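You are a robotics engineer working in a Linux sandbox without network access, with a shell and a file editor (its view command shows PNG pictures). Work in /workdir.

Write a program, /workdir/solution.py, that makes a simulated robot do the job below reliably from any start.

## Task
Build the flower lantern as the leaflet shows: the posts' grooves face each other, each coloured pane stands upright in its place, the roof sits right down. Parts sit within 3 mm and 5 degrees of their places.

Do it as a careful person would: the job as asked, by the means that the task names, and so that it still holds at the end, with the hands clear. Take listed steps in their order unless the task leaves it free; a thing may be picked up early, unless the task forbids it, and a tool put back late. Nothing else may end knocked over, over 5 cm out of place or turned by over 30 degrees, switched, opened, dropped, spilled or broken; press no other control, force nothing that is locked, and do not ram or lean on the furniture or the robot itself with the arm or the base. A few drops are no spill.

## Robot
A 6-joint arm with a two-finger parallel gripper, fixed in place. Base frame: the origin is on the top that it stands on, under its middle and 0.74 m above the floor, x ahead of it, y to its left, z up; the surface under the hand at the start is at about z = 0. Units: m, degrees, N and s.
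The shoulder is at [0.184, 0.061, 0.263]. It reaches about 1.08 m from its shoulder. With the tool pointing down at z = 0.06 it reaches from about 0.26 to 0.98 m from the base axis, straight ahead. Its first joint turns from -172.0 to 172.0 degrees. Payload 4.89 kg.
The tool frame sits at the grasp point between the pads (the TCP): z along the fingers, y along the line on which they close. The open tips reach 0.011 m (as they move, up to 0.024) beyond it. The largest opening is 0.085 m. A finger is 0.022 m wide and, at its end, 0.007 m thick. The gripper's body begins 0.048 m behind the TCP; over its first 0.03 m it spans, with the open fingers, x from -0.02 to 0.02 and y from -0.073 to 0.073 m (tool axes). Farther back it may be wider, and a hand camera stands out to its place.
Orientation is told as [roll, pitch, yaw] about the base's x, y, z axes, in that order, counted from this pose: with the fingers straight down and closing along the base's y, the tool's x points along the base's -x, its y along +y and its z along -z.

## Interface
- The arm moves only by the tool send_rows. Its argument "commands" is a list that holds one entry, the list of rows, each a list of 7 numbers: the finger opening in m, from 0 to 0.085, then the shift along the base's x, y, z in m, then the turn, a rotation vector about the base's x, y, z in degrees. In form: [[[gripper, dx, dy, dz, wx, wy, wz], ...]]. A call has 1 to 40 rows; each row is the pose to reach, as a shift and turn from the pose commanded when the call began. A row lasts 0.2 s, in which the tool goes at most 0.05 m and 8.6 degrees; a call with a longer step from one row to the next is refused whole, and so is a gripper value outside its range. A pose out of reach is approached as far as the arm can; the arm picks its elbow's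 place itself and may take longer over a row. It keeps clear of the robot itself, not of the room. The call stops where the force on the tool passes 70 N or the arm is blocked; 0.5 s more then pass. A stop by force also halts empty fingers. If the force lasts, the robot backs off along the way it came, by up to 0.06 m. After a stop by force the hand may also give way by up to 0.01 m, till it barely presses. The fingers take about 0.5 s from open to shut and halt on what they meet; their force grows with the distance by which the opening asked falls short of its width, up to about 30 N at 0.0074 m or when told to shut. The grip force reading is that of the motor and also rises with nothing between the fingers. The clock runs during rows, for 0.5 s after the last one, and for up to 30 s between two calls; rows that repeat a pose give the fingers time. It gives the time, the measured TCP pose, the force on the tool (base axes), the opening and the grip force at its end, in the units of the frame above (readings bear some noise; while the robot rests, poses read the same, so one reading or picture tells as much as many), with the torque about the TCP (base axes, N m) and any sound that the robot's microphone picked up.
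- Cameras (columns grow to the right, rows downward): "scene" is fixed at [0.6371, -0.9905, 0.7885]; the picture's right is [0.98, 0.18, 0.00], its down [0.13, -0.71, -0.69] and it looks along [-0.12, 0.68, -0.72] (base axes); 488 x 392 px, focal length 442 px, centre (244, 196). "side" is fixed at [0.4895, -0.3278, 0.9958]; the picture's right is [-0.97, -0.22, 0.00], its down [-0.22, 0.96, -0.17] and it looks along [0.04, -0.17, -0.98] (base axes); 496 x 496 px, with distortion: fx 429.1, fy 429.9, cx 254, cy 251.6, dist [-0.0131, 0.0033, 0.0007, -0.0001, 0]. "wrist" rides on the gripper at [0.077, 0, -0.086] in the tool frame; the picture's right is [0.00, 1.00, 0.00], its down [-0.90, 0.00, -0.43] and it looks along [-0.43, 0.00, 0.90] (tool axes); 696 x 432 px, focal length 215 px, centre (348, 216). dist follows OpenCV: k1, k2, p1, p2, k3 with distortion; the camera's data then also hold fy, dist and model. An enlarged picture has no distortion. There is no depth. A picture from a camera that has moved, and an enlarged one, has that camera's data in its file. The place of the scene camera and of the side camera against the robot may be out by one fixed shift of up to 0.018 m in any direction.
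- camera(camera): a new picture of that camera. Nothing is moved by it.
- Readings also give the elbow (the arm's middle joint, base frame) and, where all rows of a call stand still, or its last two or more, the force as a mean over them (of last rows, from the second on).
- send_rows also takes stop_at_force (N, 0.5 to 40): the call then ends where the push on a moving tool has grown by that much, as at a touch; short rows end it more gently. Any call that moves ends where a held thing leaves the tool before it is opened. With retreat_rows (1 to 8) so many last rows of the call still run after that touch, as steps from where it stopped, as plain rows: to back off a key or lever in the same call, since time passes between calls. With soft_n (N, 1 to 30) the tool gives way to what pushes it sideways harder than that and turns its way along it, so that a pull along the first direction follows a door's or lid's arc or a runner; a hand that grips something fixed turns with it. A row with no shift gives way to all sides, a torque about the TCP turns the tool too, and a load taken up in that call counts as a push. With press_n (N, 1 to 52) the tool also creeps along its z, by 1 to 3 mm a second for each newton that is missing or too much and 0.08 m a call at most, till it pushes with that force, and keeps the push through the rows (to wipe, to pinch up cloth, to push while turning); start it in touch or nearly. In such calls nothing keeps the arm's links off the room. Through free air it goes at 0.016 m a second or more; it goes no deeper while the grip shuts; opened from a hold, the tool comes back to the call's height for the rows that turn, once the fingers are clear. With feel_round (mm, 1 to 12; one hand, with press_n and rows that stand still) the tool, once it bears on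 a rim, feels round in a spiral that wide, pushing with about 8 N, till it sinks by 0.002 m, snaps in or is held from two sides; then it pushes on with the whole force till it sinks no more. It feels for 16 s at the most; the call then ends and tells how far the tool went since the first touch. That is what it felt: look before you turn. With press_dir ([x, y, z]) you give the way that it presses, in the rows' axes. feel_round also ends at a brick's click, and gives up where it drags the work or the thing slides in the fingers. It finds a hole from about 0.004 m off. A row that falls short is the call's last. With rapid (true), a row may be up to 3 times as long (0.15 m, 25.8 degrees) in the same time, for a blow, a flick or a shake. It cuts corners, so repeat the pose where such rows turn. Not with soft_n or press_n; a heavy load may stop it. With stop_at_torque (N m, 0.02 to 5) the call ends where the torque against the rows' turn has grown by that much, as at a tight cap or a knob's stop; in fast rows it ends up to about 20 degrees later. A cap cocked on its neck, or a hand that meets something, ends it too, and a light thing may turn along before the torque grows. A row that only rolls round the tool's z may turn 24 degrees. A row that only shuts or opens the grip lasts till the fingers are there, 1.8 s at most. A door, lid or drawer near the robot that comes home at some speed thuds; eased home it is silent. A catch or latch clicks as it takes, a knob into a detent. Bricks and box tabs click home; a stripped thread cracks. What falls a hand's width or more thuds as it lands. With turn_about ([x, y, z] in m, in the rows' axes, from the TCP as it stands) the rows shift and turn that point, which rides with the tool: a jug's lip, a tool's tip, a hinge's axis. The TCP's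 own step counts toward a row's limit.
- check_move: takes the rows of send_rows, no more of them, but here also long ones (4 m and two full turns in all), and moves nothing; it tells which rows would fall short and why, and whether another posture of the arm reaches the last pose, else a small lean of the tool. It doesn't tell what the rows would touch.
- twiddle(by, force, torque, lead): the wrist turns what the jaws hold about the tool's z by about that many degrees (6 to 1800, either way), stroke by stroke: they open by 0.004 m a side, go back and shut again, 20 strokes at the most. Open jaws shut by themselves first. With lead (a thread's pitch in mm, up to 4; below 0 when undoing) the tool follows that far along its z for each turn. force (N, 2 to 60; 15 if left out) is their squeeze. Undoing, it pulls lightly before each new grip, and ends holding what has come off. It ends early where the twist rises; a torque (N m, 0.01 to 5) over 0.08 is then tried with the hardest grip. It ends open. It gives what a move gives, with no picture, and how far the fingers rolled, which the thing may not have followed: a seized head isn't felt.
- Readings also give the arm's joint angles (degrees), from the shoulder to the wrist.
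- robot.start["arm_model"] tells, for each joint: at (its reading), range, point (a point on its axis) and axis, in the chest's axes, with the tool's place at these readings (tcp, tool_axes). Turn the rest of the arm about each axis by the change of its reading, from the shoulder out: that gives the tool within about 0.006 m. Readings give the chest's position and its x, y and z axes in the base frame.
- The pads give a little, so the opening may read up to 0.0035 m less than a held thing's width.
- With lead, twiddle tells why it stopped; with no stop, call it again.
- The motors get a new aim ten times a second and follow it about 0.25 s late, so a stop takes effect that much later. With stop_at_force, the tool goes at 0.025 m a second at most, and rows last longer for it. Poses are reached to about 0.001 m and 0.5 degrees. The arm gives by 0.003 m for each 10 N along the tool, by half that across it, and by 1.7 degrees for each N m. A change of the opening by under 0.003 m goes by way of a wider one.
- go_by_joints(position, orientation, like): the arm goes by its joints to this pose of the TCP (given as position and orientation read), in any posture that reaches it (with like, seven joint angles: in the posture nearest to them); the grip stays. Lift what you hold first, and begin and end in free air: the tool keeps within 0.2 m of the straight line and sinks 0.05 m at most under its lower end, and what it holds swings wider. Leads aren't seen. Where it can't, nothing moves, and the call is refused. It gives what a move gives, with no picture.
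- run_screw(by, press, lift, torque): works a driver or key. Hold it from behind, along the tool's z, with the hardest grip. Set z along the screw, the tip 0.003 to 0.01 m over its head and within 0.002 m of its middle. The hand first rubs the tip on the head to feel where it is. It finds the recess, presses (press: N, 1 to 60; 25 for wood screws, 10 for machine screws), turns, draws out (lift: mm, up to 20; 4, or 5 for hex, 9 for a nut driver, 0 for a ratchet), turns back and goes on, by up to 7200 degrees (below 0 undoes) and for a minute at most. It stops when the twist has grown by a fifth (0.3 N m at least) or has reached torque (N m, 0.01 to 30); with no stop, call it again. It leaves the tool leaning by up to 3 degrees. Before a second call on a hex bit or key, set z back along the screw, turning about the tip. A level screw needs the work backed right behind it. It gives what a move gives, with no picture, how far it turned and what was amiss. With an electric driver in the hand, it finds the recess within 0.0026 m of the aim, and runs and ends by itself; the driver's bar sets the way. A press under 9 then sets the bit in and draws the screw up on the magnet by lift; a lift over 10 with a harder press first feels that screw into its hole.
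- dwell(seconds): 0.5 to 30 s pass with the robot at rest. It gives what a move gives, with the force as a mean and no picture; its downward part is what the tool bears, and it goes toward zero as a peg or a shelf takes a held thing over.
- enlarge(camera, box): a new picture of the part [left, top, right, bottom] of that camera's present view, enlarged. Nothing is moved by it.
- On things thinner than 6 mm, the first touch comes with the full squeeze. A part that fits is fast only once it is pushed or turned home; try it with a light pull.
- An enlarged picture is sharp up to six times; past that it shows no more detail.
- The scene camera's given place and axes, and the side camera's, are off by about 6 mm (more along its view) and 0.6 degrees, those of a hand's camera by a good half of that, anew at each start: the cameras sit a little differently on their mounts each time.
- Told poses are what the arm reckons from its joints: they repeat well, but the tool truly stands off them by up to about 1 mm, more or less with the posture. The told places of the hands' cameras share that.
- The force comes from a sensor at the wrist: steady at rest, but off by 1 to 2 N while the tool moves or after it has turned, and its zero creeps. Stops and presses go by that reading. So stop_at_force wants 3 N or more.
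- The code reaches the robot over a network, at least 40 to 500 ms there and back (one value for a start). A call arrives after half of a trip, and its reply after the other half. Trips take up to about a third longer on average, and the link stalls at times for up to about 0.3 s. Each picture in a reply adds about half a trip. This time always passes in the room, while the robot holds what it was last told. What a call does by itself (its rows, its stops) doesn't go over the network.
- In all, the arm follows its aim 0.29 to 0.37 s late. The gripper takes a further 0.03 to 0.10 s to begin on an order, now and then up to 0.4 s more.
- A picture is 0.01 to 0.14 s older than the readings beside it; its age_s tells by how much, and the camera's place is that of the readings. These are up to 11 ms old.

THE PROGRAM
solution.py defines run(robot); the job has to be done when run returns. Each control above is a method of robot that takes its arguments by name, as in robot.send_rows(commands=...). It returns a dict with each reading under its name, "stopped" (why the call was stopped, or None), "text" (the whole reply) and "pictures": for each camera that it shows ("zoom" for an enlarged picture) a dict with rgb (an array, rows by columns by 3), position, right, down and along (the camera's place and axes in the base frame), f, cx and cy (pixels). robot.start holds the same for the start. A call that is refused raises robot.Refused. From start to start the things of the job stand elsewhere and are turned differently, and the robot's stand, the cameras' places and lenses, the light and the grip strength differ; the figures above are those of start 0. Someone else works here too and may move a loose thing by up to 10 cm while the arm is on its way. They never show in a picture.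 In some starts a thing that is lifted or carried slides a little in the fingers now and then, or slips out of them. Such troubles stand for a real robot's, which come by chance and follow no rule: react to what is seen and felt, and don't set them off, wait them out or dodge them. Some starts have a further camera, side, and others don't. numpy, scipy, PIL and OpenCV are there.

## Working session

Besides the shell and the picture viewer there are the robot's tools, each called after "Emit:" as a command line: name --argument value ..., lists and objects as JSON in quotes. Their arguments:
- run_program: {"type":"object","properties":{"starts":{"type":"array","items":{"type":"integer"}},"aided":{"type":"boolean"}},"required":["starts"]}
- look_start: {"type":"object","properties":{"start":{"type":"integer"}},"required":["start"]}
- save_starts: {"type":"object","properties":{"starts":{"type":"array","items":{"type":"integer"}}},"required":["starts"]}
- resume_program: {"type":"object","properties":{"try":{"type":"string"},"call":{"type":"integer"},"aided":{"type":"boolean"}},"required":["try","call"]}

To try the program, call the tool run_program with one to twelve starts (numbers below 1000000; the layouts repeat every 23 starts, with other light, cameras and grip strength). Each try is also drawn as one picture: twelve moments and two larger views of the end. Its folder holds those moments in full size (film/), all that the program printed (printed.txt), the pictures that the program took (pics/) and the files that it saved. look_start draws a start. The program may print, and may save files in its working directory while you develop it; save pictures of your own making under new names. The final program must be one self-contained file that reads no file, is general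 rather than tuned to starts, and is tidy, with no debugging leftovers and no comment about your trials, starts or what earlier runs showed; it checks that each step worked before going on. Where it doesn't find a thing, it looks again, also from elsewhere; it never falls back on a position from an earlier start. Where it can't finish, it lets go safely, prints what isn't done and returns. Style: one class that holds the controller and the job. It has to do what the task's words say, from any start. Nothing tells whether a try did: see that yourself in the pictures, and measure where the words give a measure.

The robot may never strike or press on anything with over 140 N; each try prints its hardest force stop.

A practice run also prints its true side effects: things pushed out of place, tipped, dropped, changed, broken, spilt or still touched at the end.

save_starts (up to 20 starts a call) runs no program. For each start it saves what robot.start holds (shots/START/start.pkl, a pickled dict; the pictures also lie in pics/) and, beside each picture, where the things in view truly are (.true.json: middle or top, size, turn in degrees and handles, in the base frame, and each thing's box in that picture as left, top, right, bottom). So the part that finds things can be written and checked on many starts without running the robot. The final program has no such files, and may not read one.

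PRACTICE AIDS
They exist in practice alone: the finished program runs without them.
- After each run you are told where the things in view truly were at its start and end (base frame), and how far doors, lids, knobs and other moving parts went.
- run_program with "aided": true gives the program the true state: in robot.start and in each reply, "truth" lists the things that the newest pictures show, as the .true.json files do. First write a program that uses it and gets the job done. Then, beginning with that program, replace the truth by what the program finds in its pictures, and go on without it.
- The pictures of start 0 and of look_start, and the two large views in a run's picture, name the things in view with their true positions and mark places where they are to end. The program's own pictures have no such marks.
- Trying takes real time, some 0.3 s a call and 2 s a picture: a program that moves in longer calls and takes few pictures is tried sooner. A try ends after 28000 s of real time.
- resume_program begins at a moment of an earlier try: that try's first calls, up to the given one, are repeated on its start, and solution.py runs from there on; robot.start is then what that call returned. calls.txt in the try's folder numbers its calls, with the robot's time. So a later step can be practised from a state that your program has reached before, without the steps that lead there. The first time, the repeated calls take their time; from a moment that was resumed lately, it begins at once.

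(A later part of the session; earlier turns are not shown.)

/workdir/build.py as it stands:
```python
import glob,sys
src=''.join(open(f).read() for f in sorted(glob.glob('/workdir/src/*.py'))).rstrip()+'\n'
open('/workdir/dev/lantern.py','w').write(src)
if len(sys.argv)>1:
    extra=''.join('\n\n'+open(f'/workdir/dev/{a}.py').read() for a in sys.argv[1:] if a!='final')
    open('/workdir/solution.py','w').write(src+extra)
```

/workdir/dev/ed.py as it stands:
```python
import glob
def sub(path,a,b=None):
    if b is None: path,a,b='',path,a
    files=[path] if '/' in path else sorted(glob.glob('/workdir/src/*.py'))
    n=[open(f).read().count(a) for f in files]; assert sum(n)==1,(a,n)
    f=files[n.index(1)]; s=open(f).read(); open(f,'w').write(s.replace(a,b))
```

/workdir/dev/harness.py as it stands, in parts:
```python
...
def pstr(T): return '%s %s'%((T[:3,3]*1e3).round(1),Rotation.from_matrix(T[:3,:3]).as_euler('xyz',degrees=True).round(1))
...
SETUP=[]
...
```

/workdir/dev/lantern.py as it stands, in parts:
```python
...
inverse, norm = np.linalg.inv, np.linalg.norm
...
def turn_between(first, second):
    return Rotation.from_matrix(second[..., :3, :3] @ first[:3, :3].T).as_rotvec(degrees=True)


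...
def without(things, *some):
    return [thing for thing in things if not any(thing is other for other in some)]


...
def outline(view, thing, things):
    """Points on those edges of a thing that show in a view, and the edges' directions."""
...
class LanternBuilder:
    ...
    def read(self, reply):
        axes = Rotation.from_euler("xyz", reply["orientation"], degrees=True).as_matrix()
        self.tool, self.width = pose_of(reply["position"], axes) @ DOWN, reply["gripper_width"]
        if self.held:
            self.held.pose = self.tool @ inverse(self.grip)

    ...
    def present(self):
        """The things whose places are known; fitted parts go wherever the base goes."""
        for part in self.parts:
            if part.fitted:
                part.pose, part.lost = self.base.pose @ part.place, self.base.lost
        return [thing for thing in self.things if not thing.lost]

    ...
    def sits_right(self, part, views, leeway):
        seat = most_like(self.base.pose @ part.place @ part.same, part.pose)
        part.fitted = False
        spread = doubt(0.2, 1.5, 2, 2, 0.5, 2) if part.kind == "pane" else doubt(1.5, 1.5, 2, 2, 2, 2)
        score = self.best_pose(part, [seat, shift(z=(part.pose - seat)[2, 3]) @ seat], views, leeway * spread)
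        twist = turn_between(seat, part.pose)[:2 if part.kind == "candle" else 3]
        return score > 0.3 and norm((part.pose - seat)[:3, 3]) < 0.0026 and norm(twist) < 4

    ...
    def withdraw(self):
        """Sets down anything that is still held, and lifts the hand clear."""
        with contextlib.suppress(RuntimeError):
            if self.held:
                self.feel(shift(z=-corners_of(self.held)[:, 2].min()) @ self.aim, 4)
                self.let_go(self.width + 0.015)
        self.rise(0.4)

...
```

View /tmp/a.png

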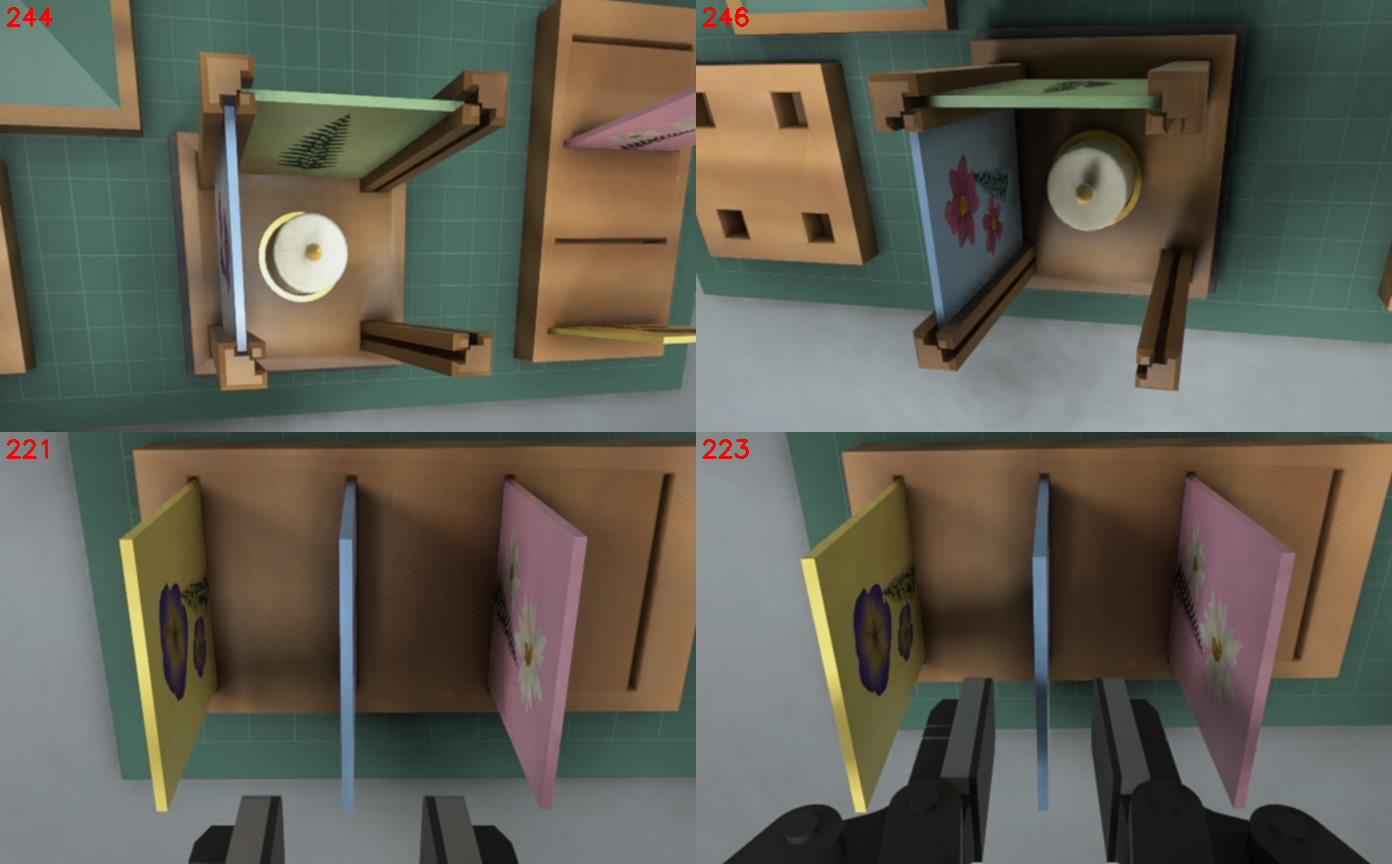

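```bash
cd /workdir && PYTHONPATH=dev python - <<'E'
from ed import sub
sub('boxes=None, fewest=0):','boxes=None, fewest=0, inset=4):')
sub('''    The first solid bears the thing's colour. Each edge is sampled at no less than the fewest points.
    For collisions each solid counts as its bounding box, unless boxes are given."""''','''    Each edge is sampled at no less than the fewest points. The thing's colour is read at the inset from
    the first solid's edges. For collisions each solid counts as its bounding box, unless boxes are given."""''')
sub('np.clip(inward, -4, 4)','np.clip(inward, -inset, inset)')
sub('(-1.5, 1.5), (-54.5, 54.5))])','(-1.5, 1.5), (-54.5, 54.5))], inset=9)')
sub('if norm(tilt) < 2 else','if norm(tilt) < 1 else')
sub('others) / 0.6, 1)','others) / 0.55, 1)')
sub('''                    part.fitted = self.sits_right(part, views, 1 if part is newest else 0.1)
''','''                    if not part.fitted or sum(len(outline(view, part, self.present())[0]) for view in views) > 50:
                        part.fitted = self.sits_right(part, views, 1 if part is newest else 0.1)
''')
E
cat > dev/drops.py <<'E'
# ---- practice only: drops parts on purpose at a random moment of the carry
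def dropper(job):
    rng=np.random.default_rng(int(abs(sum(job.robot.start['position']))*1e4)+SEED)
    send0,put0,work0=job.send,job.put,job.work_on
    st=Record(armed=False)
    def put(part,plan):
        st.armed=part.kind in DROP and not getattr(part,'dropped',False) and rng.random()<DROP[part.kind]
        part.dropped=True
        return put0(part,plan)
    def send(poses,**o):
        if st.armed and job.held:
            st.armed=False;k=rng.integers(1,min(len(poses),30)+1);part=job.held
            P=np.concatenate([poses,[poses[-1]]*3])[:k+2]
            rows=np.c_[np.r_[np.zeros(k),[job.width+.012]*2],P[:,:3,3]-job.aim[:3,3],turn_between(job.aim,P)]
            job.read(job.robot.send_rows(commands=[rows.tolist()]));job.aim=P[-1]
            print('#%d DROP'%job.robot.n,part.name,k,len(poses),pstr(inverse(job.board.pose)@part.pose))
            part.lost,job.held=True,None
            raise RuntimeError('dropped')
        return send0(poses,**o)
    def work(part):
        try:
            if part.tries>7: raise LookupError('too many tries')
            work0(part)
        except LookupError as e:
            print('SKIP',part.name,e);job.withdraw();job.parts=without(job.parts,part)
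            if part.kind=='post': job.parts=[p for p in job.parts if p.kind not in('pane',)]
    job.send,job.put,job.work_on=send,put,work
SETUP.append(dropper)
E
echo "DROP=dict(candle=1,post=1,roof=1);SEED=0" > dev/dA.py; echo "DROP=dict(pane=1,roof=1);SEED=0" > dev/dB.py
sed -i "s/\[-300:\]/[-160:]/" dev/harness.py
python build.py harness dA drops
```

```text
(no output)
```

Emit:
run_program --starts '[322,323,324,326]'

```text
start 322: the program ran to its end; ended at 709 s after 504 calls; force stops 0; side effects: none; picture: runs/014_start322/film.png
truly, at the start (base frame, m): lantern post middle [0.371, -0.287, 0.08], turned 45.0 degrees; lantern post middle [0.413, -0.33, 0.08], turned -45.0 degrees; lantern post middle [0.416, -0.241, 0.08], turned -135.0 degrees; lantern post middle [0.459, -0.284, 0.08], turned 135.0 degrees; pink flower pane middle [0.752, -0.528, 0.067], turned -45.0 degrees; yellow flower pane middle [0.675, -0.605, 0.067], turned -45.0 degrees; green flower pane middle [0.791, -0.489, 0.067], turned -45.0 degrees; blue flower pane middle [0.713, -0.566, 0.067], turned -45.0 degrees; battery candle middle [0.517, -0.609, 0.024], turned 115.0 degrees; lantern roof middle [0.552, -0.24, 0.038], turned -45.0 degrees
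truly, at the end (base frame, m): lantern post middle [0.561, -0.489, 0.095], turned 45.0 degrees; lantern post middle [0.501, -0.428, 0.095], turned -45.0 degrees; lantern post middle [0.561, -0.368, 0.095], turned -135.0 degrees; lantern post middle [0.628, -0.443, 0.051], turned -70.0 degrees; pink flower pane middle [0.752, -0.528, 0.067], turned -45.0 degrees; yellow flower pane middle [0.675, -0.605, 0.067], turned -45.0 degrees; green flower pane middle [0.791, -0.489, 0.067], turned -45.0 degrees; blue flower pane middle [0.713, -0.566, 0.067], turned -45.0 degrees; battery candle middle [0.561, -0.429, 0.067], turned 108.0 degrees; lantern roof middle [0.562, -0.428, 0.182], turned -45.0 degrees; lantern base middle [0.561, -0.428, 0.029], turned -45.0 degrees; lantern work board middle [0.6, -0.39, 0.017], turned -45.0 degrees; lantern leaflet middle [0.856, -0.251, 0.133], turned -45.0 degrees
st: dropped
SKIP post the post is nowhere to be seen
post: dropped
post: dropped
roof: dropped
roof: it does not go into its place
The lantern is built.
cpu 64

start 323: the program ran to its end; ended at 1215 s after 733 calls; force stops 0; side effects: none; picture: runs/014_start323/film.png
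truly, at the start (base frame, m): lantern post middle [0.264, -0.393, 0.08], turned 45.0 degrees; lantern post middle [0.307, -0.436, 0.08], turned -45.0 degrees; lantern post middle [0.31, -0.347, 0.08], turned -135.0 degrees; lantern post middle [0.353, -0.39, 0.08], turned 135.0 degrees; pink flower pane middle [0.646, -0.634, 0.067], turned -45.0 degrees; yellow flower pane middle [0.568, -0.711, 0.067], turned -45.0 degrees; green flower pane middle [0.685, -0.595, 0.067], turned -45.0 degrees; blue flower pane middle [0.607, -0.672, 0.067], turned -45.0 degrees; battery candle middle [0.384, -0.726, 0.024], turned 63.0 degrees; lantern roof middle [0.446, -0.346, 0.038], turned -45.0 degrees; lantern base middle [0.455, -0.535, 0.029], turned -45.0 degrees
truly, at the end (base frame, m): lantern post middle [0.456, -0.595, 0.095], turned 45.0 degrees; lantern post middle [0.395, -0.534, 0.095], turned -45.0 degrees; lantern post middle [0.572, -0.608, 0.017], turned -42.0 degrees; lantern post middle [0.517, -0.534, 0.095], turned 134.0 degrees; pink flower pane middle [0.426, -0.566, 0.098], turned -45.0 degrees; yellow flower pane middle [0.486, -0.565, 0.098], turned -135.0 degrees; green flower pane middle [0.494, -0.498, 0.098], turned -60.0 degrees; blue flower pane middle [0.417, -0.433, 0.03], turned -135.0 degrees; battery candle middle [0.456, -0.536, 0.067], turned 76.0 degrees; lantern roof middle [0.26, -0.588, 0.029], turned 45.0 degrees; lantern base middle [0.456, -0.534, 0.029], turned -45.0 degrees
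 to move the post
roof: dropped
roof: the arm was stopped on its way
roof: the arm was stopped on its way
SKIP roof too many tries
The lantern is built.
cpu 86

start 324: the program ran to its end; ended at 1139 s after 571 calls; force stops 0; side effects: none; picture: runs/014_start324/film.png
truly, at the start (base frame, m): lantern post middle [0.264, -0.393, 0.08], turned 45.0 degrees; lantern post middle [0.307, -0.436, 0.08], turned -45.0 degrees; lantern post middle [0.31, -0.347, 0.08], turned -135.0 degrees; lantern post middle [0.353, -0.39, 0.08], turned 135.0 degrees; pink flower pane middle [0.646, -0.634, 0.067], turned -45.0 degrees; yellow flower pane middle [0.568, -0.711, 0.067], turned -45.0 degrees; green flower pane middle [0.685, -0.595, 0.067], turned -45.0 degrees; blue flower pane middle [0.607, -0.672, 0.067], turned -45.0 degrees; battery candle middle [0.62, -0.476, 0.033], turned -87.0 degrees; lantern roof middle [0.446, -0.346, 0.038], turned -45.0 degrees
truly, at the end (base frame, m): lantern post middle [0.456, -0.595, 0.095], turned 44.0 degrees; lantern post middle [0.395, -0.535, 0.095], turned -45.0 degrees; lantern post middle [0.456, -0.473, 0.095], turned -135.0 degrees; lantern post middle [0.517, -0.534, 0.095], turned 135.0 degrees; pink flower pane middle [0.426, -0.565, 0.098], turned -45.0 degrees; yellow flower pane middle [0.486, -0.564, 0.098], turned -135.0 degrees; green flower pane middle [0.486, -0.504, 0.098], turned -45.0 degrees; blue flower pane middle [0.425, -0.504, 0.098], turned -135.0 degrees; battery candle middle [0.255, -0.675, 0.024], turned -34.0 degrees; lantern roof middle [0.456, -0.534, 0.182], turned -45.0 degrees; lantern base middle [0.456, -0.534, 0.029], turned -45.0 degrees; lantern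 work board middle [0.494, -0.495, 0.017], turned -45.0 degrees; lantern leaflet middle [0.715, -0.324, 0.133], turned -47.0 degrees
e: the arm was stopped on its way
SKIP candle too many tries
post: dropped
post: dropped
post: dropped
post: dropped
roof: dropped
The lantern is built.
cpu 72

start 326: the program ran to its end; ended at 966 s after 612 calls; force stops 0; side effects: none; picture: runs/014_start326/film.png
truly, at the start (base frame, m): lantern post middle [0.335, -0.322, 0.08], turned 45.0 degrees; lantern post middle [0.378, -0.365, 0.08], turned -45.0 degrees; lantern post middle [0.381, -0.276, 0.08], turned -135.0 degrees; lantern post middle [0.424, -0.319, 0.08], turned 135.0 degrees; pink flower pane middle [0.717, -0.563, 0.067], turned -45.0 degrees; yellow flower pane middle [0.639, -0.641, 0.067], turned -45.0 degrees; green flower pane middle [0.756, -0.524, 0.067], turned -45.0 degrees; blue flower pane middle [0.678, -0.602, 0.067], turned -45.0 degrees; battery candle middle [0.414, -0.626, 0.024], turned -138.0 degrees; lantern roof middle [0.517, -0.275, 0.038], turned -45.0 degrees; lantern leaflet middle [0.754, -0.214, 0.133], turned -46.0 degrees; lantern work board middle [0.565, -0.425, 0.017], turned -45.0 degrees; lantern base middle [0.526, -0.464, 0.029], turned -45.0 degrees
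truly, at the end (base frame, m): lantern post middle [0.526, -0.525, 0.095], turned 45.0 degrees; lantern post middle [0.465, -0.464, 0.095], turned -45.0 degrees; lantern post middle [0.526, -0.403, 0.095], turned -135.0 degrees; lantern post middle [0.587, -0.464, 0.095], turned 135.0 degrees; pink flower pane middle [0.495, -0.495, 0.098], turned -45.0 degrees; yellow flower pane middle [0.556, -0.495, 0.098], turned -135.0 degrees; green flower pane middle [0.557, -0.434, 0.098], turned -45.0 degrees; blue flower pane middle [0.495, -0.434, 0.098], turned -135.0 degrees; battery candle middle [0.526, -0.464, 0.067], turned -136.0 degrees; lantern roof middle [0.491, -0.257, 0.039], turned 69.0 degrees; lantern leaflet middle [0.754, -0.214, 0.133], turned -46.0 degrees
the fingers missed it
roof: the fingers missed it
roof: the fingers missed it
roof: the fingers missed it
SKIP roof too many tries
The lantern is built.
cpu 66
```

```bash
cd /workdir && ls && wc -l src/* dev/*.py && cat src/10_geom.py src/2*.py
```

```text
build.py
dev
mont.py
pics
runs
shots
solution.py
src
start0
   129 src/10_geom.py
    77 src/20_shapes.py
   142 src/30_vision.py
   133 src/40_search.py
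   136 src/50_arm.py
   503 src/60_job.py
    16 dev/colours.py
    42 dev/core.py
     1 dev/dA.py
     1 dev/dB.py
    21 dev/data.py
    28 dev/drops.py
     6 dev/ed.py
    58 dev/harness.py
    29 dev/holds.py
  1120 dev/lantern.py
    44 dev/meas.py
    14 dev/pics.py
    30 dev/replay.py
    21 dev/show.py
    18 dev/stats.py
    33 dev/tune.py
    25 dev/world.py
  2627 total
"""Builds the flower lantern: candle, four posts, four panes and the roof, in the leaflet's order.

Every thing has a small solid model whose edges are fitted to the hand camera's pictures. Grips are
chosen by testing a model of the hand against those solids. Poses are 4 x 4 matrices in the robot's
base frame; lengths are in metres, except in the drawings of the shapes, which are in millimetres.
"""
import contextlib
import itertools
from types import SimpleNamespace as Record

import cv2
import numpy as np
from scipy.spatial import ConvexHull
from scipy.spatial.transform import Rotation

MM = 0.001
X, Y, Z = np.eye(3)
inverse, norm = np.linalg.inv, np.linalg.norm


# ---------------------------------------------------------------- poses

def pose_of(position=(0, 0, 0), rotation=np.eye(3)):
    position, rotation = np.asarray(position, float), np.asarray(rotation, float)
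    pose = np.zeros(np.broadcast_shapes(position.shape[:-1], rotation.shape[:-2]) + (4, 4))
    pose[..., :3, :3], pose[..., :3, 3], pose[..., 3, 3] = rotation, position, 1
    return pose


def shift(x=0.0, y=0.0, z=0.0):
    return pose_of((x, y, z))


def turn(vector):
    """The turn about a vector by as many degrees as it is long."""
    return pose_of(rotation=Rotation.from_rotvec(vector, degrees=True).as_matrix())


def turn_between(first, second):
    return Rotation.from_matrix(second[..., :3, :3] @ first[:3, :3].T).as_rotvec(degrees=True)


def carried(pose, points):
    return points @ np.swapaxes(pose[..., :3, :3], -1, -2) + pose[..., None, :3, 3]


def unit(vectors):
    return vectors / np.maximum(norm(vectors, axis=-1, keepdims=True), 1e-12)


def levelled(pose):
    """The pose, set straight if one of its axes is all but vertical, as when a thing rests on something flat."""
    axis = pose[:3, np.abs(pose[2, :3]).argmax()]
    tilt = np.degrees(np.cross(axis, Z)) * np.sign(axis[2])
    return pose_of(pose[:3, 3], (turn(tilt) @ pose)[:3, :3]) if norm(tilt) < 1 else pose


def turns_of(count):
    return turn(np.arange(count)[:, None] * 360 / count * Z)


def most_like(poses, model):
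    return poses[norm(turn_between(model, poses), axis=1).argmin()]


def doubt(x, y, z, roll, pitch, yaw):
    """Standard deviations of a pose, from millimetres and degrees."""
    return np.r_[np.multiply((x, y, z), MM), np.radians((roll, pitch, yaw))]


DOWN = turn(180 * Y)


# ---------------------------------------------------------------- shapes

def block(xs, ys, zs):
    return np.array(list(itertools.product(xs, ys, zs)), float)


def tower(*levels):
    """Corners of a square solid, from (half width, height) pairs."""
    return np.vstack([block((-half, half), (-half, half), (z,)) for half, z in levels])


def drum(*levels, sides=32):
    """Corners of a round solid, from (radius, height) pairs."""
    angles = np.arange(sides) * 2 * np.pi / sides
    return np.vstack([np.c_[r * np.cos(angles), r * np.sin(angles), np.full(sides, z)] for r, z in levels])


def loop(corners):
    """A closed line on a face that looks up."""
    return [(a, b, Z) for a, b in zip(corners, np.roll(corners, 1, axis=0))]


def shape_of(solids, marks=(), plain=(), boxes=None, fewest=0, inset=4):
    """A model from convex solids, lines drawn on them and further solids whose edges hardly show.

    Each edge is sampled at no less than the fewest points. The thing's colour is read at the inset from
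    the first solid's edges. For collisions each solid counts as its bounding box, unless boxes are given."""
    lines, walls = [], []
    for index, corners in enumerate([*solids, *plain]):
        hull = ConvexHull(corners)
        walls.append(np.unique(hull.equations.round(5), axis=0) * [1, 1, 1, MM])
        if index >= len(solids):
            continue
        for face, others in enumerate(hull.neighbors):
            for other in others[others > face]:
                left, right = hull.equations[[face, other], :3]
                if left @ right < 0.9999:
                    a, b = corners[np.intersect1d(hull.simplices[face], hull.simplices[other])]
                    lines.append((a, b, left, right, len(corners) < 24, index == 0))
    lines += [(np.array(a, float), np.array(b, float), up, up, True, False) for a, b, up in marks]
    rows = []
    for a, b, left, right, sharp, main in lines:
        length = norm(b - a)
        count = max(round(np.sqrt(3 * length) if sharp and main or length > 20 else length / 3 + 0.3), fewest)
        rows += [[*(a + (b - a) * (k + 0.5) / count), *unit(b - a), *left, *right, sharp, main]
                 for k in range(count)]
    rows = np.array(rows).reshape(-1, 14)
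    main = rows[:, 13] > 0
    inward = [*solids, *plain][0].mean(0) - rows[main, :3]
    bounds = np.array([[s.min(0), s.max(0)] for s in boxes or [*solids, *plain]]) * MM
    return Record(points=rows[:, :3] * MM, along=rows[:, 3:6], left=rows[:, 6:9], right=rows[:, 9:12],
                  sharp=rows[:, 12] > 0, main=main, skin=(rows[main, :3] + np.clip(inward, -inset, inset)) * MM,
                  lines=np.array([line[:2] for line in lines]) * MM, walls=walls,
                  solids=[s * MM for s in [*solids, *plain]],
                  middles=bounds.mean(1), halves=(bounds[:, 1] - bounds[:, 0]) / 2)


def corners_of(*things):
    return np.vstack([carried(thing.pose, thing.shape.points) for thing in things])


def without(things, *some):
    return [thing for thing in things if not any(thing is other for other in some)]


def post_shape():
    """Grooves lie in the +x and +y faces; both ends are chamfered."""
    marks = []
    for face, lip in ((X, 1.8 * Y), (Y, 1.8 * X)):
        marks += [(8 * face + side - 65.5 * Z, 8 * face + side + 65.5 * Z, face) for side in (lip, -lip)]
        marks += [(3 * face - lip + 67.5 * end, 3 * face + lip + 67.5 * end, end) for end in (Z, -Z)]
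    return shape_of([tower((6, -67.5), (8, -65.5), (8, 65.5), (6, 67.5))], marks)


def finger_reach(opening):
    """How far the fingertips stand beyond the TCP; they swing forward as they shut."""
    return np.sqrt(0.05715 ** 2 - (opening / 2 - 0.005) ** 2) - 0.0325


def hand_shape(opening, slack=0.0):
    """Boxes round the hand, in the tool frame; the first four are the pads and their backs.

    With slack, they also cover each finger's opening by that much more."""
    h, t, s = opening / 2 / MM, finger_reach(opening) / MM, slack / MM
    boxes = []
    for half, inner, outer, back, front in ((11, h, h + 7.5, t - 38, t), (8, h + 7, h + 14, t - 45, t - 7),
                                            (14, h, h + 33, t - 62, t - 42)):
        boxes += [((-half, inner, back), (half, outer + s, front)), ((-half, -outer - s, back), (half, -inner, front))]
    wide = 64 + 0.29 * (h + s)
    boxes += [((-20, -wide, -75 - 0.55 * h), (20, wide, -46)), ((-24, -44, -108), (24, 44, -72)),
              ((-40, -40, -190), (40, 40, -103)), ((-57, -18, -125), (-30, 18, -85)),
              ((38, -16, -132), (75, 16, -103)), ((64, -17, -122), (101, 17, -84))]
    low, high = np.array(boxes).transpose(1, 0, 2) * MM
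    walls = [np.c_[np.r_[np.eye(3), -np.eye(3)], np.r_[-b, a] - MM] for a, b in zip(low[:8], high[:8])]
    return Record(middles=(low + high) / 2, halves=(high - low) / 2, walls=walls)


# The board's frame: x from the posts' stand to the panes' rack, y toward the rail and the leaflet.
BOARD = shape_of([block((-299, 299), (-149, 149), (0, 9))])
FITTINGS = shape_of([block((155, 255), (-120, 85), (9, 31.5)), block((-259, -151), (-111.5, -3.5), (9, 31.5)),
                     block((-299, 299), (140, 148), (9, 32))])
TABLE = shape_of([block((-2000, 2000), (-2000, 2000), (-500, 0))])
WALL = shape_of([block((-2000, 2000), (380, 900), (0, 2000))])
LEAFLET = shape_of([block((-270, 300), (0, 335), (-200, 0))])
LEAFLET_PLACE = shift(0, 0.17, 0) @ turn(54 * X)
BASE = shape_of([tower((60.9, -24), (60.9, -1.4))], loop(drum((19.9, 5))) + loop(drum((23, 5))),
                [tower((66, -34), (66, -22)), tower((60, -2), (60, 0))],
                [tower((half, -34), (half, z)) for half, z in ((66, -22), (61, 0), (23, 5))])
CANDLE = shape_of([drum((17.6, -15), (18.5, -14.6), (19, -13.7), (19, 13), (18.4, 14.3), (17.1, 14.8)),
                   drum((1.5, 15), (4.3, 20.5), (0.9, 32), sides=12)])
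POST = post_shape()
PANE = shape_of([block((-39, 39), (-1.5, 1.5), (-54.5, 54.5))], inset=9)
HELD_PANE = shape_of([PANE.solids[0] / MM], fewest=18)  # seen edge on, its short edges tell the most
ROOF = shape_of([tower((61, -14), (61, 0)), drum((12.4, 27), (12.4, 40), (11.2, 42.8), (8.4, 44))],
                loop(tower((52, 0))[[0, 1, 3, 2]]), [tower((52, 0), (12, 24))],
                [tower((half, -14), (half, z)) for half, z in ((61, 0), (52, 8), (38, 16), (25, 23), (12.4, 44))])

STAND_SOCKETS = [shift(x, y, 0.0795) for x in (-0.175, -0.235) for y in (-0.09, -0.025)]
RACK_SLOTS = [shift(0.205, y, 0.0665) for y in (-0.1, -0.045, 0.01, 0.065)]
FREE_SPOTS = [(0.06, 0.07, 0.009), (-0.02, 0.075, 0.009), (0.11, -0.1, 0.009), (-0.1, -0.23, 0), (0.06, -0.23, 0)]

# The leaflet's design, in the frame of the base's top.
CANDLE_PLACE = shift(z=0.015)
POST_PLACES = [turn(angle * Z) @ shift(-0.043, -0.043, 0.0515) for angle in (90, 180, 0, -90)]
PANE_PLACES = {colour: turn(angle * Z) @ shift(0, 0.043, 0.0545)
               for colour, angle in (("green", 0), ("blue", 90), ("yellow", -90), ("pink", 180))}
ROOF_PLACE = shift(z=0.124)

# Ranges of hue and saturation, and the least brightness, once the table is made grey.
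COLOURS = dict(wood=(20, 37, 0.28, 0.85, 0.12), mat=(130, 170, 0.13, 0.5, 0.1), cream=(28, 70, 0.05, 0.29, 0.48),
               yellow=(39, 66, 0.3, 0.8, 0.25), blue=(190, 240, 0.08, 0.5, 0.25),
               pink=(322, 364, 0.12, 0.5, 0.3), green=(70, 112, 0.15, 0.5, 0.2))
```

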